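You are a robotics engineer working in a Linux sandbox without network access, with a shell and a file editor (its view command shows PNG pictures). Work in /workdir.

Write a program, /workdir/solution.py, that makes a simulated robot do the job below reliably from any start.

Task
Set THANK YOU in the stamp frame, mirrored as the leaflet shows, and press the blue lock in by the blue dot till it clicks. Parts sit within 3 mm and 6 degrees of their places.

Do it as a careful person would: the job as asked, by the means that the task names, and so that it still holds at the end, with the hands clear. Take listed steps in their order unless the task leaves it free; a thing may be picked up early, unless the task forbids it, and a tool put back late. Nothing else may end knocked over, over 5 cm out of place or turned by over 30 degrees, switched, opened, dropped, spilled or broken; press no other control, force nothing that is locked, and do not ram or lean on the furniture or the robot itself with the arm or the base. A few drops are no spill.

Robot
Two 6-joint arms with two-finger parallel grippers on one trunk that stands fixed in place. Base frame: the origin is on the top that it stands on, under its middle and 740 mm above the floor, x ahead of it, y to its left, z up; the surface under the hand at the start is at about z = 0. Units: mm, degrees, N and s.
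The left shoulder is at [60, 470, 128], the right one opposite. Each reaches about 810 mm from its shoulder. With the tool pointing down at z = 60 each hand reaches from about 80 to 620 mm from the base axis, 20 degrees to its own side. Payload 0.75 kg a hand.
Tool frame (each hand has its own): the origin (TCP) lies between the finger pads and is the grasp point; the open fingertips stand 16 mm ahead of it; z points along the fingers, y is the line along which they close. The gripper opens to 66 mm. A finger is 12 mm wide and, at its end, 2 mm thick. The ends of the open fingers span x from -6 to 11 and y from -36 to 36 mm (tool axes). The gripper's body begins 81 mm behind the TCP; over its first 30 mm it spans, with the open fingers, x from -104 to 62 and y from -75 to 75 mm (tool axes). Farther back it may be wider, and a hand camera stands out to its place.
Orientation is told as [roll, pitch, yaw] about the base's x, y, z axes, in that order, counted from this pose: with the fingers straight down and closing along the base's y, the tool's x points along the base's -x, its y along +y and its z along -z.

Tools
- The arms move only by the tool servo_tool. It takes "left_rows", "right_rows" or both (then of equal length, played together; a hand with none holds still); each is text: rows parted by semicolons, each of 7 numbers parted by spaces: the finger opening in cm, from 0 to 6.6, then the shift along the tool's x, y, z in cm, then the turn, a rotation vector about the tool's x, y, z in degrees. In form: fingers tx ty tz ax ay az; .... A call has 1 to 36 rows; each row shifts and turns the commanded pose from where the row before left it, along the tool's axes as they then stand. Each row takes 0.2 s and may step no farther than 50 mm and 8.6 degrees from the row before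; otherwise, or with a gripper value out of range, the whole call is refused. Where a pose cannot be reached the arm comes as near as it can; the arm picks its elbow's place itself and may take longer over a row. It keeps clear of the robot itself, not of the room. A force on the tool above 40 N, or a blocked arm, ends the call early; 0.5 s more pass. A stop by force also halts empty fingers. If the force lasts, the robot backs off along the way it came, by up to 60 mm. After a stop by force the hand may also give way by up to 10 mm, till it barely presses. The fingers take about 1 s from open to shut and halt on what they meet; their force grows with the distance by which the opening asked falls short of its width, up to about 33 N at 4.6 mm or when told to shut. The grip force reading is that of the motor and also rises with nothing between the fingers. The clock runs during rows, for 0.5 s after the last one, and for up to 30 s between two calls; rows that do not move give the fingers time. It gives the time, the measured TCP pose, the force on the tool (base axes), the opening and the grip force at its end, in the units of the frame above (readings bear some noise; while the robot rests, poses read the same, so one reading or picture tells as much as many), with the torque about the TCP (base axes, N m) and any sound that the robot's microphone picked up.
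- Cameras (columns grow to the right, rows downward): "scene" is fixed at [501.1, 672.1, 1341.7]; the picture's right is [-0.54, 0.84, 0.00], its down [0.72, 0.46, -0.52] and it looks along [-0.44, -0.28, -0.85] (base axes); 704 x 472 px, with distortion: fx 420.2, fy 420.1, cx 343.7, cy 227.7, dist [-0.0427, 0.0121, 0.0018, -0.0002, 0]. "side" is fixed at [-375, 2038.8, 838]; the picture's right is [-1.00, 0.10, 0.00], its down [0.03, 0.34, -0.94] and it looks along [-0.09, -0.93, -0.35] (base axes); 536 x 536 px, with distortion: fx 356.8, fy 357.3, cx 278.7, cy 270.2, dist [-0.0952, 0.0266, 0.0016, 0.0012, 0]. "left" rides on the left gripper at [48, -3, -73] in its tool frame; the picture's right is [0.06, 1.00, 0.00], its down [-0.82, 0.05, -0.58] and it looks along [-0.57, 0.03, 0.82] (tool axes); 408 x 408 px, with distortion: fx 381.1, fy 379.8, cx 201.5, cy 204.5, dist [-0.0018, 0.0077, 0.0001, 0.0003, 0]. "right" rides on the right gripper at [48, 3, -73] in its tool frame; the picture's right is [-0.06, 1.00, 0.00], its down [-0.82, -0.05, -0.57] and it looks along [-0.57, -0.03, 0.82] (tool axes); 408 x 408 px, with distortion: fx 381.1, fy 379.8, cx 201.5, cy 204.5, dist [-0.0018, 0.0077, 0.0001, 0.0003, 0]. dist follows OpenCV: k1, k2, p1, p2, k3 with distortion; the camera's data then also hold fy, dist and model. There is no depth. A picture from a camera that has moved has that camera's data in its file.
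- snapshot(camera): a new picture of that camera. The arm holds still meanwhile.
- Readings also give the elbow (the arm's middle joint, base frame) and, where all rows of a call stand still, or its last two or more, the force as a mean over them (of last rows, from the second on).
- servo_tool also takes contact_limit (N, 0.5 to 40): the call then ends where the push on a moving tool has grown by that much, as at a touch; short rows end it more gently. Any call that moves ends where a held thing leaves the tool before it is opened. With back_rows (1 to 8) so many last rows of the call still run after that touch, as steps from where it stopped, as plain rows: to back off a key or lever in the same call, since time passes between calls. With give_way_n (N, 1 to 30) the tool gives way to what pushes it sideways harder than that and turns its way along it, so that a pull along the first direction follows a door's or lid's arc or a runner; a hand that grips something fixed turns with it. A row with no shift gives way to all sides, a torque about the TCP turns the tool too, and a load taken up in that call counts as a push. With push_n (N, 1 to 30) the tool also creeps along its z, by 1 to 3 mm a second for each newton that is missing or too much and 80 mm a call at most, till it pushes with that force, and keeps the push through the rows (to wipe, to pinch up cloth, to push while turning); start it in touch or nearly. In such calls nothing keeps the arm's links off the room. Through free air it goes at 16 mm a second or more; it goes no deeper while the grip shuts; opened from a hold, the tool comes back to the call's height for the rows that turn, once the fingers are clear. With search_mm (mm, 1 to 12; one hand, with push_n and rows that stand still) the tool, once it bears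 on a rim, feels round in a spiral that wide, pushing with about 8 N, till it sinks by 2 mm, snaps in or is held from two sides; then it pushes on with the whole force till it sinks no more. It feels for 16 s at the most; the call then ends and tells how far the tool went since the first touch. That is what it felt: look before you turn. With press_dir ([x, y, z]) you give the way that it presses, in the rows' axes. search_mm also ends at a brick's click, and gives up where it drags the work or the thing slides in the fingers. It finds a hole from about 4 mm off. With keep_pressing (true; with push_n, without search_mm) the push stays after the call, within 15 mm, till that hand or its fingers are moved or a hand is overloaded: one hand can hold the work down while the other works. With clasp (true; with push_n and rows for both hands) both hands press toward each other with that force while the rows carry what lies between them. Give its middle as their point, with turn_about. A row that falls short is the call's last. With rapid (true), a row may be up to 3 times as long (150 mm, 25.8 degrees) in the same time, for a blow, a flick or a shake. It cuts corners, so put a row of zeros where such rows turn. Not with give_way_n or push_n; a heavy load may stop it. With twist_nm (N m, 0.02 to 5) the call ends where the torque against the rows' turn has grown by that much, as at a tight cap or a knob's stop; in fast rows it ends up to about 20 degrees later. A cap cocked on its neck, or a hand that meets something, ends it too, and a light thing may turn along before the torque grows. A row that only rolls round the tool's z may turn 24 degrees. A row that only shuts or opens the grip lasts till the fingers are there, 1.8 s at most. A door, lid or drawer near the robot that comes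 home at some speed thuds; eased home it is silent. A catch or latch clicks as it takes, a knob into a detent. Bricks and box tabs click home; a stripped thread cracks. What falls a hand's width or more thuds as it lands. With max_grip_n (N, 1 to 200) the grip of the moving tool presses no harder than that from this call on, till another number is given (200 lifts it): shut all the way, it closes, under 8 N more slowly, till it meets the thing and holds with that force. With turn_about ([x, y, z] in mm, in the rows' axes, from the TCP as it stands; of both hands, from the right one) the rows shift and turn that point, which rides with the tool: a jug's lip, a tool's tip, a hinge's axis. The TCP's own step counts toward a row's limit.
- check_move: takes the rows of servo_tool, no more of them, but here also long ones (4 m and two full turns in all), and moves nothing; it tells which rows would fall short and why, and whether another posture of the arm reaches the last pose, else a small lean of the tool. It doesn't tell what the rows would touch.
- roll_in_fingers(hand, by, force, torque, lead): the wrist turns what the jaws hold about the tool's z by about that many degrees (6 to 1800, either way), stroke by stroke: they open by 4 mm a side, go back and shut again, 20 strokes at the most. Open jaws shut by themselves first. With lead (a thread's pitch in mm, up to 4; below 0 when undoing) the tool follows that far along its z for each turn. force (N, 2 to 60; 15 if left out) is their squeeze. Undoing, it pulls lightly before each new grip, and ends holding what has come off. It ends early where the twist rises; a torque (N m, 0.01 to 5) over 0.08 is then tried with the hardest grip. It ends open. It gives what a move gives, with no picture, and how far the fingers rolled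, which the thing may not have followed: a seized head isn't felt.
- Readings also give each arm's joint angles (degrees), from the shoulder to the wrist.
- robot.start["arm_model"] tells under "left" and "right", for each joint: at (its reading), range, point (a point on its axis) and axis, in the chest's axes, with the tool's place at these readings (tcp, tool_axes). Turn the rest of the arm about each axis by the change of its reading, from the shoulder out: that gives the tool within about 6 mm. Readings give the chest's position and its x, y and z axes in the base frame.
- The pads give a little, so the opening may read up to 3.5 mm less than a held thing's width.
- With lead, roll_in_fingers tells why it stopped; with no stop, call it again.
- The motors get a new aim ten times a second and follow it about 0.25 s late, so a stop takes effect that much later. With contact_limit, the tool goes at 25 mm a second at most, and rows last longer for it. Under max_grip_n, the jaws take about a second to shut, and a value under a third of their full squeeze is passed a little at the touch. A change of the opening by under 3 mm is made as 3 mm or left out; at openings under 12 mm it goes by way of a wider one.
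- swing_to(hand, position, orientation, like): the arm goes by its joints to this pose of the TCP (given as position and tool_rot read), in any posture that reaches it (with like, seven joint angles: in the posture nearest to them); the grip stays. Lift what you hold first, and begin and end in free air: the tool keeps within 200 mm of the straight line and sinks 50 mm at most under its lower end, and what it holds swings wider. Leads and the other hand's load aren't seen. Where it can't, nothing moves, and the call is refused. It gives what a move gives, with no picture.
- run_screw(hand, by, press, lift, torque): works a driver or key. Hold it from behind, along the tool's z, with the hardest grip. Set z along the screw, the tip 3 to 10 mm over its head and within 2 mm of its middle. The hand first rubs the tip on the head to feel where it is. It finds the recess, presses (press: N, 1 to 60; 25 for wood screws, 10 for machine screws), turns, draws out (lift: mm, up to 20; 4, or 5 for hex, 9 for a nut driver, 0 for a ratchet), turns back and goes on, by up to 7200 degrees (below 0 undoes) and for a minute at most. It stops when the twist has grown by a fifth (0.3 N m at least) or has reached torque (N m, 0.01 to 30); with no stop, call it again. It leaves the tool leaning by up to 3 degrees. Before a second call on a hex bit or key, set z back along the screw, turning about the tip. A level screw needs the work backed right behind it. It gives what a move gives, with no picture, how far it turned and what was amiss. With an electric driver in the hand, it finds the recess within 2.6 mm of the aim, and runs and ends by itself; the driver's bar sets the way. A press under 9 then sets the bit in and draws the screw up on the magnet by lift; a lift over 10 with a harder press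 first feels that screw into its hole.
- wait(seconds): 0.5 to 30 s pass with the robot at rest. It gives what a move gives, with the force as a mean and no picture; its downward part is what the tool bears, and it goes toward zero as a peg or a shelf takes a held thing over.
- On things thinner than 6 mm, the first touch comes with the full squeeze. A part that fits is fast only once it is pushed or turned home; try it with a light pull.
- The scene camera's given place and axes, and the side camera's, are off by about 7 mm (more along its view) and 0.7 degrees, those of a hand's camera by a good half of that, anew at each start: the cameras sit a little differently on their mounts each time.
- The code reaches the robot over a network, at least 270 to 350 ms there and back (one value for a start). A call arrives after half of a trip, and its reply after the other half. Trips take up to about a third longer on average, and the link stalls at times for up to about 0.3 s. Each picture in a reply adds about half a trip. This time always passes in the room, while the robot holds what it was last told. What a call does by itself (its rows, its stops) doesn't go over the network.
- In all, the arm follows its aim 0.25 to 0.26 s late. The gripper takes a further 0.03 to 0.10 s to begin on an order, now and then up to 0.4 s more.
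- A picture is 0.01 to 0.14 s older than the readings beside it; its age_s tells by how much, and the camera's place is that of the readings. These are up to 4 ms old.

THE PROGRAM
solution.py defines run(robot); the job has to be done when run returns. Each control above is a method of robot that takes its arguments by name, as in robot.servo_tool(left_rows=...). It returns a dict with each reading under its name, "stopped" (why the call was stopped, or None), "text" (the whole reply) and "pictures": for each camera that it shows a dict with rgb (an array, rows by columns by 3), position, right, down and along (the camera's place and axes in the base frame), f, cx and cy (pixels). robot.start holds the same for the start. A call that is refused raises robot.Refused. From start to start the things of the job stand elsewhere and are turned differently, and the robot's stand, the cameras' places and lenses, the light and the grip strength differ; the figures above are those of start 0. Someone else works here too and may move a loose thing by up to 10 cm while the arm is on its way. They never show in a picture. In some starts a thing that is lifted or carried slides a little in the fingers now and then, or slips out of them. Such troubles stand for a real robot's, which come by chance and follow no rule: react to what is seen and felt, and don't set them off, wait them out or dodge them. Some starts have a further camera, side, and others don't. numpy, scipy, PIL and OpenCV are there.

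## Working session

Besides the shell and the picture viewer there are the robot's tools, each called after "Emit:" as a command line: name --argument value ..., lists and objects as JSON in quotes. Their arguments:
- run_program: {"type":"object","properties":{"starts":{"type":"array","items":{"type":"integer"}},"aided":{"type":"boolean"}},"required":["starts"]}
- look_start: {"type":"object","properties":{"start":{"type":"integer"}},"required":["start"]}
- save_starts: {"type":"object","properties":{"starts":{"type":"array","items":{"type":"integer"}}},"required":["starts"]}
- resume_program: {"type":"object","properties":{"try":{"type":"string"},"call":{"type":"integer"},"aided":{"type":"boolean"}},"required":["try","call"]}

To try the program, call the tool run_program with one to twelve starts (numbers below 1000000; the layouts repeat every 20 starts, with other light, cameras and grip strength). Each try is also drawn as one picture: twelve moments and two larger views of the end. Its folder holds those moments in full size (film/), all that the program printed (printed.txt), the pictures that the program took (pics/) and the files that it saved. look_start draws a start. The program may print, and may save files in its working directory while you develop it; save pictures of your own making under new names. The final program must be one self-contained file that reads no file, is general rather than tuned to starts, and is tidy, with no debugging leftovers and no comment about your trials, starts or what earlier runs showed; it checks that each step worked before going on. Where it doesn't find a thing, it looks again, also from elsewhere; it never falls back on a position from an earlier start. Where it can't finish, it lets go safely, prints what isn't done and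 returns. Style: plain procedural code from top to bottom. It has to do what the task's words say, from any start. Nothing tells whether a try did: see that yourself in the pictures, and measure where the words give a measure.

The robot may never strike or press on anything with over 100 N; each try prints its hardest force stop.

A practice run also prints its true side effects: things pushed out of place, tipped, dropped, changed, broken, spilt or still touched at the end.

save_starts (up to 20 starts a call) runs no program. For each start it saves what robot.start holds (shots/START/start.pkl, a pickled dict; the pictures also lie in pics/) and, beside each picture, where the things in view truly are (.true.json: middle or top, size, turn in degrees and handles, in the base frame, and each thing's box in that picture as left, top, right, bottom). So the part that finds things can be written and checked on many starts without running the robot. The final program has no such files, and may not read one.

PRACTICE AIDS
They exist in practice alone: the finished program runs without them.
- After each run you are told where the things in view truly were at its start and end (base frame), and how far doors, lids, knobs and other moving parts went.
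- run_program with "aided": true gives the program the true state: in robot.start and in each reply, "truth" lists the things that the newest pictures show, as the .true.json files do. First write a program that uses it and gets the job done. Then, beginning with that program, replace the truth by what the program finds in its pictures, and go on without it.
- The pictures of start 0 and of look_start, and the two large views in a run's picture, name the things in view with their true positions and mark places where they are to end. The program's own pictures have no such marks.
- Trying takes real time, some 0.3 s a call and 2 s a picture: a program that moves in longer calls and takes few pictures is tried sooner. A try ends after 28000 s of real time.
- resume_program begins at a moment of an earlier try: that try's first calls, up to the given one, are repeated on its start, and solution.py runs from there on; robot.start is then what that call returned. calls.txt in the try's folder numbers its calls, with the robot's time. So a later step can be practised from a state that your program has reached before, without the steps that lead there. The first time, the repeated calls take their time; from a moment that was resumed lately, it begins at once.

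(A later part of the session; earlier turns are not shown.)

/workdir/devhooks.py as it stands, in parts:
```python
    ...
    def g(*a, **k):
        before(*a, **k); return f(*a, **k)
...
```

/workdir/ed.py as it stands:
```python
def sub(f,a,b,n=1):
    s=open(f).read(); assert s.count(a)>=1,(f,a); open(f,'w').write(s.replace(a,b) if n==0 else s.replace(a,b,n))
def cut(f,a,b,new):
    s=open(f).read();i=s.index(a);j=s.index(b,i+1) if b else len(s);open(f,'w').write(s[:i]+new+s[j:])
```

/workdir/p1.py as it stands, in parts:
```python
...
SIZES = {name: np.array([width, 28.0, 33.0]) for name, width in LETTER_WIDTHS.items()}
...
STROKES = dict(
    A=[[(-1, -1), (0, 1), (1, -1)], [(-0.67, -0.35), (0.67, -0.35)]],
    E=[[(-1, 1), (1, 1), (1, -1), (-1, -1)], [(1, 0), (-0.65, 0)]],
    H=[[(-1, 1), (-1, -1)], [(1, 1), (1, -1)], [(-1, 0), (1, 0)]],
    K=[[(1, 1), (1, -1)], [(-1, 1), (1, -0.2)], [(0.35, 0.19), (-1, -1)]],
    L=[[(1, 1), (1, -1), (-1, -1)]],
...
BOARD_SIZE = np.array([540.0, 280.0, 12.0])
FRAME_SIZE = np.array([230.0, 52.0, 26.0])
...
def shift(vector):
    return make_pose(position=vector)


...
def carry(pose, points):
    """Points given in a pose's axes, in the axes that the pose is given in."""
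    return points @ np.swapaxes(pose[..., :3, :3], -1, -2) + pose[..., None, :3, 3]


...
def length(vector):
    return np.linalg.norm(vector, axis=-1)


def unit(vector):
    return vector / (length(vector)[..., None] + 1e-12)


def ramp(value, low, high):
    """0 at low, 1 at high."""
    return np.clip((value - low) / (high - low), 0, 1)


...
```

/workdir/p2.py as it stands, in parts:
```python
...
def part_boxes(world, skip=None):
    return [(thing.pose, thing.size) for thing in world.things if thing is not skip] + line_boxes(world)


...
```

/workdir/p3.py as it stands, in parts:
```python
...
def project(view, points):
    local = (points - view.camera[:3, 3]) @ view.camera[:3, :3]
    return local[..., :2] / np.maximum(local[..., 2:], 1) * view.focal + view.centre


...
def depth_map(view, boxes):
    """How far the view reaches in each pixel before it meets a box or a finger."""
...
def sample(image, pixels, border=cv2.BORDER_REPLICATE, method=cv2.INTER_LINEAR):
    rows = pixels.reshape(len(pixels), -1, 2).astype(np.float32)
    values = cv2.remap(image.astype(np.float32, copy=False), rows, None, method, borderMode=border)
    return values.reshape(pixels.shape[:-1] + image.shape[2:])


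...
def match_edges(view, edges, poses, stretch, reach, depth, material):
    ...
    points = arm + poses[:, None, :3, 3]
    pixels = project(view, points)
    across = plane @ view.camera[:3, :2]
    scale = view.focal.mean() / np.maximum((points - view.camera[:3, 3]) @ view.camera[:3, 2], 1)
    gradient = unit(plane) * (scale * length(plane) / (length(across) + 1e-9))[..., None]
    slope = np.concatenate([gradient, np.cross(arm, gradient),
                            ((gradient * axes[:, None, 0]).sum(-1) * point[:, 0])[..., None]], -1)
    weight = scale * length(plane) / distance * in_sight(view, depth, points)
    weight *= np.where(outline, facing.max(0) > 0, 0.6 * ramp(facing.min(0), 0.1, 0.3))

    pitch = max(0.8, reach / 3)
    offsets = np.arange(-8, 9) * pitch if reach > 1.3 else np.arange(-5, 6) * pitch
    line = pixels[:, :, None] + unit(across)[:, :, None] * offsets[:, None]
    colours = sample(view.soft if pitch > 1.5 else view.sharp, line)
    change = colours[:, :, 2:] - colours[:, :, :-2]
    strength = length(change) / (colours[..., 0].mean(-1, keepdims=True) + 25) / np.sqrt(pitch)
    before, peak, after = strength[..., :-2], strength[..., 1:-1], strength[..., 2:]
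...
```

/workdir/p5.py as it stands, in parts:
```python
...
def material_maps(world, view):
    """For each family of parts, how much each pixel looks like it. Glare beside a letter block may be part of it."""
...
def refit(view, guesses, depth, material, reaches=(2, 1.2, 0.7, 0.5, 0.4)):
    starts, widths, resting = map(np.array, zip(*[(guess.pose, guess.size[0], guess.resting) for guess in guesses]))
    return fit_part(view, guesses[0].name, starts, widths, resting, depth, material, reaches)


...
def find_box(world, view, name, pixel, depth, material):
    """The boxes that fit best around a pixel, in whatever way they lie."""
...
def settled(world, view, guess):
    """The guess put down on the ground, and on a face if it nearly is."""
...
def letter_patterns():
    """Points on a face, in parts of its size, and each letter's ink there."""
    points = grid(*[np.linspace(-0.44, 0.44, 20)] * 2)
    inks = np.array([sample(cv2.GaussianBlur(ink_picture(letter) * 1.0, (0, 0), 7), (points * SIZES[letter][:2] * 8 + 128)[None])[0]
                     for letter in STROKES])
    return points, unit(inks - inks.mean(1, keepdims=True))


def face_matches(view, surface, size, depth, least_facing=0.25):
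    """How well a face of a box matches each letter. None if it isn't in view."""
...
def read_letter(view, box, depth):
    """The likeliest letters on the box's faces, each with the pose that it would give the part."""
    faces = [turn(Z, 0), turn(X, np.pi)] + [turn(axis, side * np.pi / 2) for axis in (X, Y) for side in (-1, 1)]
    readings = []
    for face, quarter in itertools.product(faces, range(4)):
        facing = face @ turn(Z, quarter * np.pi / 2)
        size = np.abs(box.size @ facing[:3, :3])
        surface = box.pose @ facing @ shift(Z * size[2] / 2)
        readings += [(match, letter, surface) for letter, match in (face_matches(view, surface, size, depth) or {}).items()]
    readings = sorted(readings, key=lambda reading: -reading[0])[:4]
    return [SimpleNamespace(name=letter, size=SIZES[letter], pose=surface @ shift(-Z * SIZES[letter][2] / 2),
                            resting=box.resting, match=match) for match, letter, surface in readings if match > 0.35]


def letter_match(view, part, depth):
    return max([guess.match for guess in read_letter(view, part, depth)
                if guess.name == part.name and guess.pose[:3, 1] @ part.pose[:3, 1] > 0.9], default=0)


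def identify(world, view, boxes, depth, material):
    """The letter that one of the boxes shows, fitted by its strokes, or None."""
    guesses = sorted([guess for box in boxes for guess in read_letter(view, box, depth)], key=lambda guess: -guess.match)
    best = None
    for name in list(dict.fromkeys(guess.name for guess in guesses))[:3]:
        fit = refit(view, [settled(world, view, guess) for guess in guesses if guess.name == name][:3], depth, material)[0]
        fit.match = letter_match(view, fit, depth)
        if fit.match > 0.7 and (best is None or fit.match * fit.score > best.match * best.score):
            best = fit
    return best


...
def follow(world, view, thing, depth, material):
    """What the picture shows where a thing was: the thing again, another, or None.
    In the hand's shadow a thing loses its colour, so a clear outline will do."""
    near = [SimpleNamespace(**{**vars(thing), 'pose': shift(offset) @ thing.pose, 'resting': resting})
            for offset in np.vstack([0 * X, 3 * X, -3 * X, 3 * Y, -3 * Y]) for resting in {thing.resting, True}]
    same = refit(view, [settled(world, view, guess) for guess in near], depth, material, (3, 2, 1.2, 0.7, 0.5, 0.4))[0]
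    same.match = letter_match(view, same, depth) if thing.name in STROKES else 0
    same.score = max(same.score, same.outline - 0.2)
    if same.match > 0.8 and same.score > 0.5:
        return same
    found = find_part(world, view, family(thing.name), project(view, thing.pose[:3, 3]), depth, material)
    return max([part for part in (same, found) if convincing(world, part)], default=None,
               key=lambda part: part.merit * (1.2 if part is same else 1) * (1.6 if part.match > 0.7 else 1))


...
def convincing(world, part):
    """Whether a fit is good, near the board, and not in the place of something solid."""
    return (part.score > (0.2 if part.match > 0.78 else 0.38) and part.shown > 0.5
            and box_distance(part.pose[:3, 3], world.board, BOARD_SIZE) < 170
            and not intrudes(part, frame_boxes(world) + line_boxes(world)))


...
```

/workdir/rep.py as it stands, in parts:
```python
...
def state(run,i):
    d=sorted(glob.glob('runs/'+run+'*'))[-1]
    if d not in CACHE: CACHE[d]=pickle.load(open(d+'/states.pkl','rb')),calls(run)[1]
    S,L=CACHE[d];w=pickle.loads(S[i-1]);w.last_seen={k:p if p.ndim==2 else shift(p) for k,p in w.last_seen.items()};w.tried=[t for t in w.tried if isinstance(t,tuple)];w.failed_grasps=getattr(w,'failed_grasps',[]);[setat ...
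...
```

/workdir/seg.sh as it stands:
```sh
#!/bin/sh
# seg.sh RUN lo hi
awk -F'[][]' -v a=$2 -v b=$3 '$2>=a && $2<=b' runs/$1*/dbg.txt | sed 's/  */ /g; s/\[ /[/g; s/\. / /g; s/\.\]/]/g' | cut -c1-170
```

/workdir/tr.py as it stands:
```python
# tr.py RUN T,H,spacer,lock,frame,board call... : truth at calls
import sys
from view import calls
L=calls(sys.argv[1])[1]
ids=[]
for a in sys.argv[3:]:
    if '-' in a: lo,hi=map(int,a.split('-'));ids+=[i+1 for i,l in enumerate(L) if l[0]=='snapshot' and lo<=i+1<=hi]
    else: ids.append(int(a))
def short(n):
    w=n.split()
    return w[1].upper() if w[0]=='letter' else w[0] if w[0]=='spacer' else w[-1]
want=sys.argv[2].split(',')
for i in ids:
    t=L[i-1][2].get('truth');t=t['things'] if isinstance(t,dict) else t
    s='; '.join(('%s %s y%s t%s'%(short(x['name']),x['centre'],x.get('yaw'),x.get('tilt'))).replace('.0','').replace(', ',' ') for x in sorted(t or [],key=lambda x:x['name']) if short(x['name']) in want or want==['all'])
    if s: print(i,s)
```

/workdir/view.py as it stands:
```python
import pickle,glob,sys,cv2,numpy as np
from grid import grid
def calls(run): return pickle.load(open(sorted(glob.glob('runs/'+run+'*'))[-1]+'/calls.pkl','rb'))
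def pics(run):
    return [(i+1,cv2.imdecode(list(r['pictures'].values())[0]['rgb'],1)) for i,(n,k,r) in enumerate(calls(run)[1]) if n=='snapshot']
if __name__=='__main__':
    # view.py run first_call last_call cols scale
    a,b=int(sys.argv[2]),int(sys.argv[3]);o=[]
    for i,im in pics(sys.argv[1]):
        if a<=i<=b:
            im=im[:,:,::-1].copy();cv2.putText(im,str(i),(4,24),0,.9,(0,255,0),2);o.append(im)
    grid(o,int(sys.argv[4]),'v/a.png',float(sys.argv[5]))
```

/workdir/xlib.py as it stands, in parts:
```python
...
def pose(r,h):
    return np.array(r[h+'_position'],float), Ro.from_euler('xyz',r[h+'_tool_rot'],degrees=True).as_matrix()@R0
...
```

```bash
cd /workdir && ./seg.sh 018_start83 138 226 | grep -v "travel\|swing\|SEARCH\|frame" | cut -c1-150 | head -40; python tr.py 018_start83 A 140 144 150 218 226; python rep.py 018_start83 139-152 213-228
```

```text
[138] RELEASED count 2 
[138] WORK A 0 None t=295
[144] EXAMINED unread[359.2 333 13.3] ln0 s0.85 -> A[360.1 333 13.7] ln0 s0.73
[144] WORK A 1 A[360.1 333 13.7] ln0 s0.73 t=308
[144] grasp A[360.1 333 13.7] ln0 s0.73 left ax1 tilt 30 c1.7 dinf s7.3 off [8 4]
[146] PICK FAILED
[146] WORK A 2 None t=314
[150] EXAMINED unread[359.2 334.3 14.5] ln0 s0.82 -> A[360 333.1 13.8] ln0 s0.74
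[150] WORK A 3 A[360 333.1 13.8] ln0 s0.74 t=323
[150] grasp A[360 333.1 13.8] ln0 s0.74 left ax1 tilt 30 c3.2 dinf s7.3 off [8 4]
[152] PICK FAILED
[152] WORK A 4 None t=329
[213] WORK A 5 None t=452
[218] EXAMINED unread[359.1 332.6 12.3] ln0 s0.69 -> A[359.9 333 13.6] ln0 s0.74
[218] WORK A 6 A[359.9 333 13.6] ln0 s0.74 t=463
[218] grasp A[359.9 333 13.6] ln0 s0.74 left ax1 tilt 30 c4.7 dinf s7.2 off [8 4]
[220] PICK FAILED
[220] WORK A 7 None t=470
[226] EXAMINED unread[359.4 334 13.5] ln0 s0.85 -> A[360.2 333.2 13.8] ln0 s0.73
[226] WORK A 8 A[360.2 333.2 13.8] ln0 s0.73 t=483
[226] grasp A[360.2 333.2 13.8] ln0 s0.73 left ax1 tilt 37 c6.3 dinf s7.2 off [-2.5 0 ]
140 A [361 333 12] y38 t90
144 A [361 333 12] y38 t90
150 A [361 333 12] y38 t90
218 A [361 333 12] y38 t90
226 A [361 333 12] y38 t90
```

View /workdir/v/a.png

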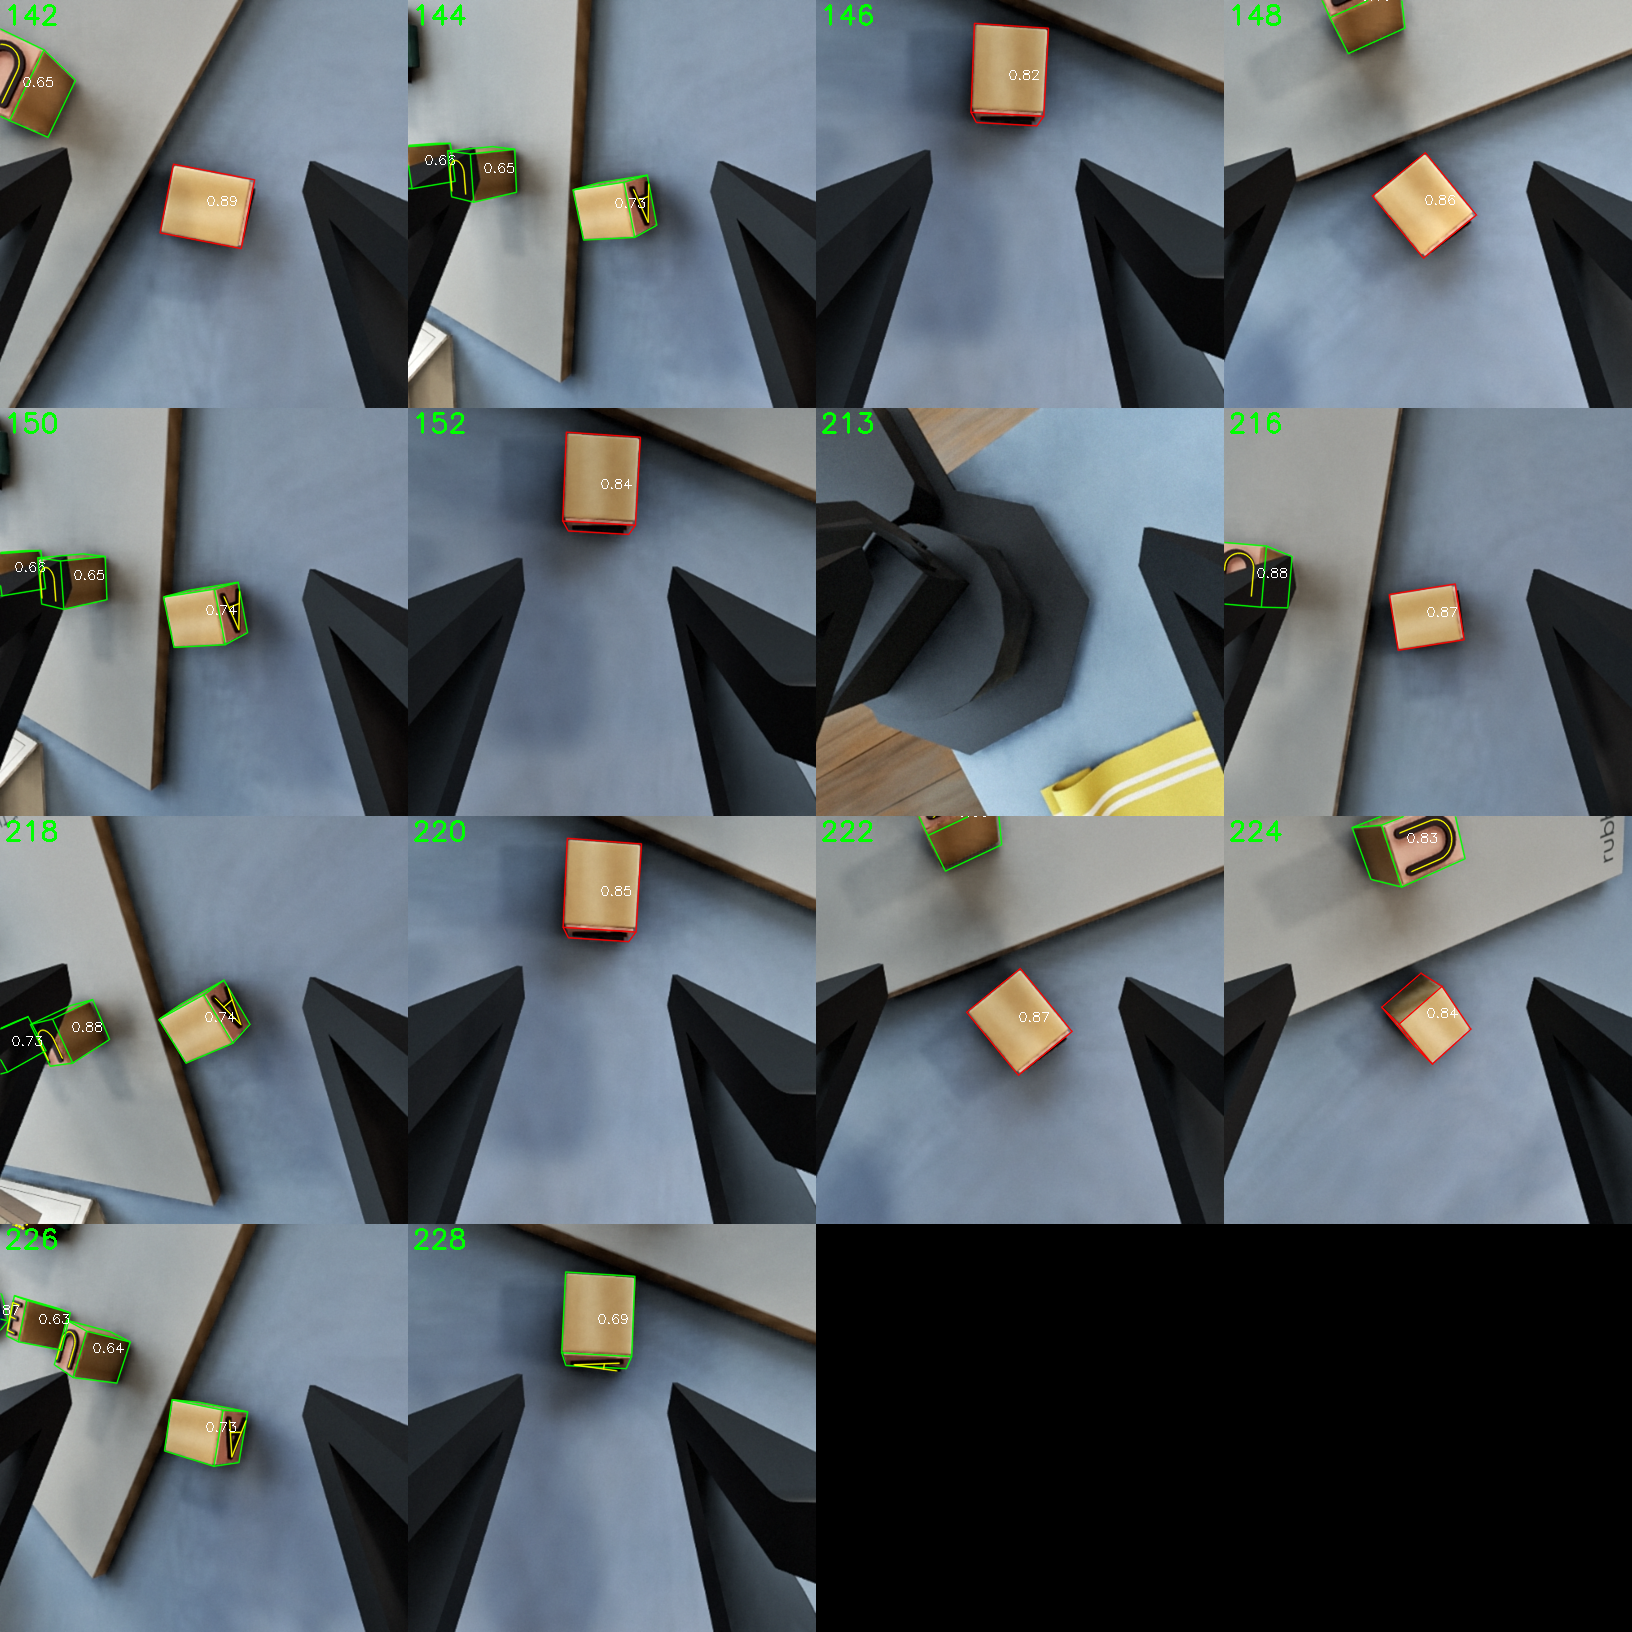

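```bash
cd /workdir && python - <<'E'
from ed import *
sub('p3.py',"0.6 * ramp(facing.min(0), 0.1, 0.3))","0.6 * ramp(facing.min(0) - 0.08 * contrast[:, 1], 0.1, 0.3))")
sub('p5.py',"""    return max([part for part in (same, found) if convincing(world, part)], default=None,
               key=lambda part: part.merit * (1.2 if part is same else 1) * (1.6 if part.match > 0.7 else 1))""",
"""    turned_away = unit(view.camera[:3, 3] - same.pose[:3, 3]) @ same.pose[:3, 2] < 0.5
    loyalty = 1.5 if turned_away and same.name != found.name == 'unread' else 1.2
    return max([part for part in (same, found) if convincing(world, part)], default=None,
               key=lambda part: part.merit * (loyalty if part is same else 1) * (1.6 if part.match > 0.7 else 1))""")
sub('p5.py',"    In the hand's shadow a thing loses its colour, so a clear outline will do.\"\"\"","    In the hand's shadow a thing loses its colour, so a clear outline will do. A letter that is turned away keeps its name.\"\"\"")
E
python tr.py 018_start66 O 212 236 242 262 268 288 356 360; python rep.py 018_start66 211-220 241-252 356-362; cp v/a.png v/b.png; python rep.py 018_start83 146 152 220 228;  python - <<'E'
import cv2,numpy as np
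a,b=cv2.imread('/workdir/v/a.png'),cv2.imread('/workdir/v/b.png');cv2.imwrite('/workdir/v/a.png',np.vstack([a,b]))
E
```

```text
212 O [518 -42 14] y-100 t90
236 O [406 53 33] y-20 t91
242 O [407 54 26] y-20 t90
262 O [407 32 26] y-20 t90
268 O [407 32 26] y-20 t90
288 O [405 32 26] y-19 t90
356 O [405 32 26] y-19 t90
360 O [405 32 26] y-19 t90
```

View /workdir/v/a.png

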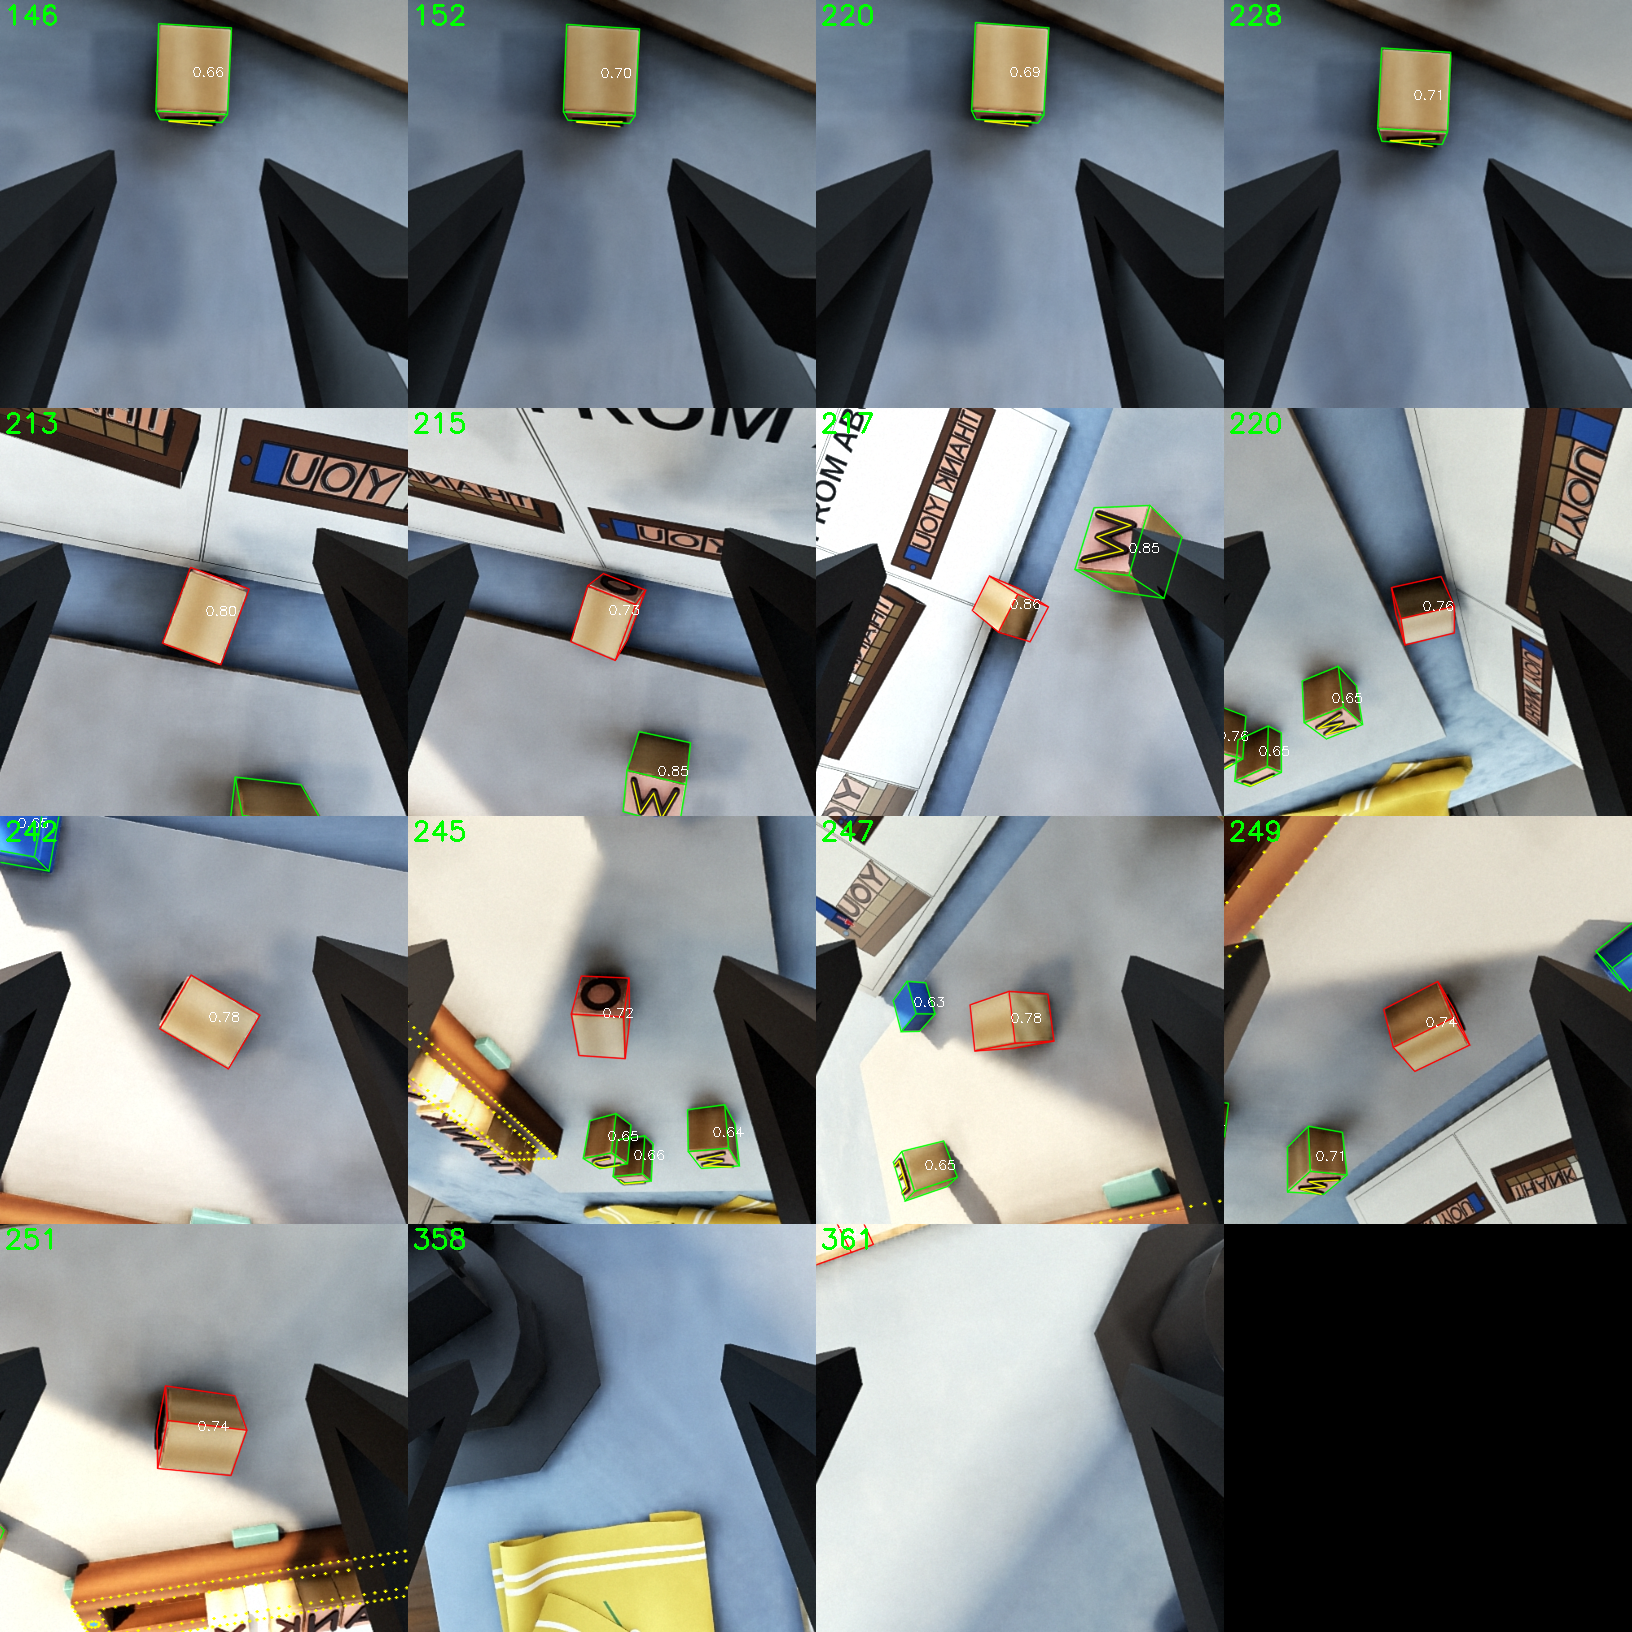

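```bash
cd /workdir && cat > t22.py <<'E'
from rep import *
run,i=sys.argv[1],int(sys.argv[2])
w,v,r=state(run,i)
th=min([t for t in w.things if t.name=='unread'],key=lambda t:length(project(v,t.pose[:3,3])-v.centre))
mat=material_maps(w,v)['unread'];depth=depth_map(v,[(w.frame,FRAME_SIZE),(w.board,BOARD_SIZE)]+part_boxes(w,th))
boxes=find_box(w,v,'unread',project(v,th.pose[:3,3]),depth,mat)
for b in boxes[:6]: print(b.size,round(b.merit,2),round(b.score,2),[(g.name,round(float(g.match),2)) for g in read_letter(v,b,depth)])
guesses = sorted([g for b in boxes[:6] for g in read_letter(v,b,depth)], key=lambda g:-g.match)
for name in list(dict.fromkeys(g.name for g in guesses))[:3]:
    fits=refit(v,[settled(w,v,g) for g in guesses if g.name==name][:3],depth,mat)
    print(name,[(round(f.score,2),round(float(letter_match(v,f,depth)),2)) for f in fits])
f=fits[0];s=f.pose@shift(Z*16.5);pts,inks=letter_patterns()
sp=carry(s,np.column_stack([pts*f.size[:2],np.full(len(pts),.8)]));d=-sample(v.light,project(v,sp)[None])[0]
k=list(STROKES).index(f.name)
im=np.hstack([d.reshape(20,20),inks[k].reshape(20,20)*d.std()*20+d.mean()]);im=(255*(im.max()-im)/np.ptp(im)).astype(np.uint8)
c=project(v,th.pose[:3,3]).astype(int);cr=cv2.resize(v.rgb[c[1]-60:c[1]+60,c[0]-60:c[0]+60,::-1],(400,400),interpolation=cv2.INTER_CUBIC)
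cv2.imwrite('v/a.png',np.hstack([cr,cv2.cvtColor(cv2.resize(im,(800,400),interpolation=cv2.INTER_NEAREST),cv2.COLOR_GRAY2BGR)]))
E
python t22.py 018_start66 245; grep "frame" runs/018_start66/dbg.txt | sed 's/  */ /g' | tr '\n' ' ' | cut -c1-2500; for d in runs/018_*; do echo -n "$d "; grep " frame" $d/dbg.txt | python -c "
import sys,re,numpy as np
E=np.array([[float(x) for x in re.findall(r'\[([^\]]*)\]',l)[1].split()] for l in sys.stdin]).reshape(-1,4);m=np.abs(E[:,:2]).max(1);print(len(E),(m>5).sum(),(m>10).sum(),m.max())"; done
```

```text
[25.41 28.   33.  ] 5.1 0.72 [('O', 0.81), ('O', 0.81), ('O', 0.81), ('O', 0.81)]
[25.37 28.   33.  ] 5.1 0.72 [('O', 0.81), ('O', 0.81), ('O', 0.81), ('O', 0.81)]
[25.4 28.  33. ] 5.09 0.72 [('O', 0.81), ('O', 0.81), ('O', 0.81), ('O', 0.81)]
[25.39 28.   33.  ] 5.09 0.72 [('O', 0.81), ('O', 0.81), ('O', 0.81), ('O', 0.81)]
[25.36 28.   33.  ] 5.09 0.72 [('O', 0.81), ('O', 0.81), ('O', 0.81), ('O', 0.81)]
[25.38 28.   33.  ] 5.08 0.72 [('O', 0.81), ('O', 0.81), ('O', 0.81), ('O', 0.81)]
O [(np.float64(0.44), 0.43), (np.float64(0.44), 0.42), (np.float64(0.43), 0.43)]
[78] frame True [1.6 1.1 0.1 0.3] [180] frame True [ 1.3 0.5 0.4 -0.2] [188] frame True [ 1.8 0.2 0.2 -0.8] [269] frame True [ 0.7 -1.7 -0.9 0.3] [293] frame True [ 1.5 -0.4 -0.3 -0.2] [307] frame True [ 2.1 0.3 -0.3 0. ] [310] frame True [-1.3 -1.4 -0.6 -0.1] [459] frame True [-1.3 2. -0.7 0.1] [511] frame True [ 0.8 1.8 0.6 -0. ] 
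runs/018_start64 13 0 0 5.0
runs/018_start66 9 0 0 2.1
runs/018_start67 1 0 0 1.4
runs/018_start68 17 0 0 2.8
runs/018_start70 4 0 0 2.7
runs/018_start71 6 0 0 2.0
runs/018_start72 5 0 0 2.8
runs/018_start74 13 0 0 3.8
runs/018_start75 13 2 1 10.7
runs/018_start77 13 2 2 14.4
runs/018_start78 13 2 0 8.1
runs/018_start83 9 4 2 15.6
```

View /workdir/v/a.png

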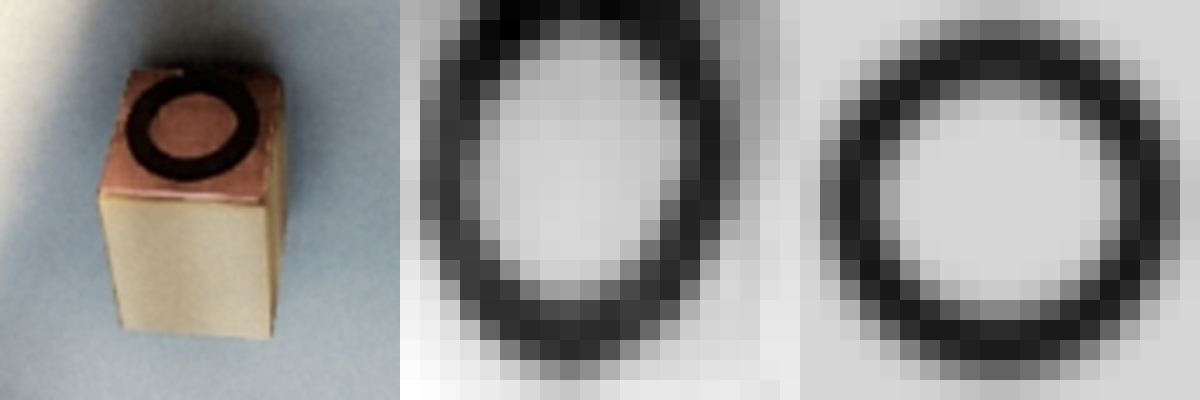

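```bash
cd /workdir && python - <<'E'
from ed import *
sub('p5.py',"        readings += [(match, letter, surface) for letter, match in (face_matches(view, surface, size, depth) or {}).items()]",
"        readings += [(match - 0.005 * np.abs(size - SIZES[letter]).sum(), letter, surface)\n                     for letter, match in (face_matches(view, surface, size, depth) or {}).items()]")
sub('p5.py',"if guess.name == name][:3], depth, material)[0]","if guess.name == name][:6], depth, material)[0]")
E
python t22.py 018_start66 245 | tail -1; for s in 75 77 78 83; do echo $s; grep " frame" runs/018_start$s/dbg.txt | python -c "
import sys,re,numpy as np
for l in sys.stdin:
    m=re.findall(r'\[([^\]]*)\]',l);e=[float(x) for x in m[1].split()]
    if max(abs(e[0]),abs(e[1]))>4: print(' ',m[0],e)"; done
```

```text
O [(np.float64(0.76), 0.82), (np.float64(0.75), 0.82), (np.float64(0.75), 0.82)]
75
  222 [9.9, -0.1, -0.0, 0.6]
  261 [-10.7, -0.3, -1.0, -0.3]
77
  79 [3.1, 13.0, 0.7, 0.4]
  87 [0.4, -14.4, 0.2, -0.0]
78
  132 [-0.3, -5.8, 0.6, 0.1]
  135 [0.8, 8.1, 0.0, -0.2]
83
  79 [0.4, 8.0, 0.6, 0.3]
  86 [0.6, -7.5, -0.0, 0.1]
  95 [-0.1, 15.5, -0.1, 0.2]
  102 [0.5, -15.6, -0.1, 0.1]
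```

```bash
cd /workdir && python rep.py 018_start75 222 261 && cp v/a.png v/b1.png && python rep.py 018_start77 79 87 && cp v/a.png v/b2.png && python rep.py 018_start78 132 135 && cp v/a.png v/b3.png && python rep.py 018_start83 79 86 95 102 && python - <<'E'
import cv2,numpy as np
b=[cv2.imread('/workdir/v/b%d.png'%k)[:,:816] for k in (1,2,3)];a=cv2.imread('/workdir/v/a.png')
cv2.imwrite('/workdir/v/a.png',np.vstack([np.hstack(b[:2]),np.hstack([b[2],0*b[2]]),a]))
E
./seg.sh 018_start77 76 87 | cut -c1-140;  ./seg.sh 018_start83 92 102 | cut -c1-140
```

```text
[76] grip 0.90 change [-0.3 0 -1.3 0 0 -0 ] at [1.1 0 1.9] w 27.0
[76] frame True [-1.3 0 1 0.1]
[77] swing left err [-0 2.8 -0.6 0.1 0.5 0.2]
[78] travel left [-66 41 52 -7 80 26] err [-0 0 -0.1 0.1 -0.7 0.1] tcp [275 -56 105]
[79] grip 0.83 change [0.2 0 -0.2 -0 0 -0 ] at [1.3 0 1.7] w 27.0
[79] frame True [3.1 13 0.7 0.4]
[80] glide [282 -40 62] miss [-0.6 0.1 -3 0.3 0.3 -0.4] F [12 -27 1]
[81] glide [282 -40 62] miss [0.6 0.4 -0.7 -0.3 -0.1 0.1] F [11 -22 -2]
[82] grip 0.76 change [0.1 -0 -0.4 -0 -0 -0 ] at [1.4 0 1.4] w 27.0
[82] line_up True [-7.5 0.9 18.5 0.3 -0.3 0.2]
[83] glide [283 -40 46] miss [-0.5 -0.8 -1.3 -0.1 0.2 0 ] F [1 -4 7]
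[84] glide [283 -49 44] miss [0.4 -0.5 0.5 -0.2 -0.1 0.1] F [-11 24 -2]
[84] ENTER True
[85] fingers 41 -> 41.0
[86] glide [283 -47 71] miss [1.5 0.2 -2.5 0.4 0.1 0.1] F [0 -0 -9]
[87] frame True [0.4 -14.4 0.2 -0 ]
[87] RELEASED count 0 
[87] WORK T 1 T[283.2 -48.2 42 ] ln0 s0.51 t=200
[87] grasp T[283.2 -48.2 42 ] ln0 s0.51 left ax1 tilt 7 c-0.9 d0.1 s6.0 off [2.5 4 ]
[92] glide [285 -58 45] miss [-0.6 0.3 -1.5 0.2 0 0.1] F [-12 25 -3]
[93] fingers 0 -> 27.0
[94] glide [284 -57 89] miss [2.5 0.6 1.7 -0.1 -0.2 0.2] F [-1 3 -9]
[95] grip 0.81 change [0.9 0 0.7 -0.1 0 0 ] at [2.9 0 3.2] w 27.0
[95] frame True [-0.1 15.5 -0.1 0.2]
[96] glide [285 -42 63] miss [0.5 0.3 -1.1 0.3 0 -0.2] F [12 -28 -1]
[97] grip 0.69 change [-0.1 -0 0 -0 0 0 ] at [2.8 0 3.3] w 27.0
[97] line_up True [-7.4 0.5 17.2 0 0.4 -0.2]
[98] glide [285 -42 48] miss [-0.1 -0.3 -0.5 -0 0.3 0.1] F [1 -4 6]
[99] glide [285 -51 46] miss [0.5 0.3 0.1 0.2 -0 -0.1] F [-10 25 -2]
[99] ENTER True
[100] fingers 41 -> 40.8
[101] glide [286 -48 71] miss [1.1 0 -0.4 0.2 -0.1 0.1] F [-1 -0 -10]
[102] frame True [0.5 -15.6 -0.1 0.1]
[102] RELEASED count 0 
[102] WORK T 2 T[285.8 -48.7 41.5] ln0 s0.52 t=229
[102] grasp T[285.8 -48.7 41.5] ln0 s0.52 left ax1 tilt 7 c-0.9 d0.1 s6.0 off [2.5 4 ]
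```

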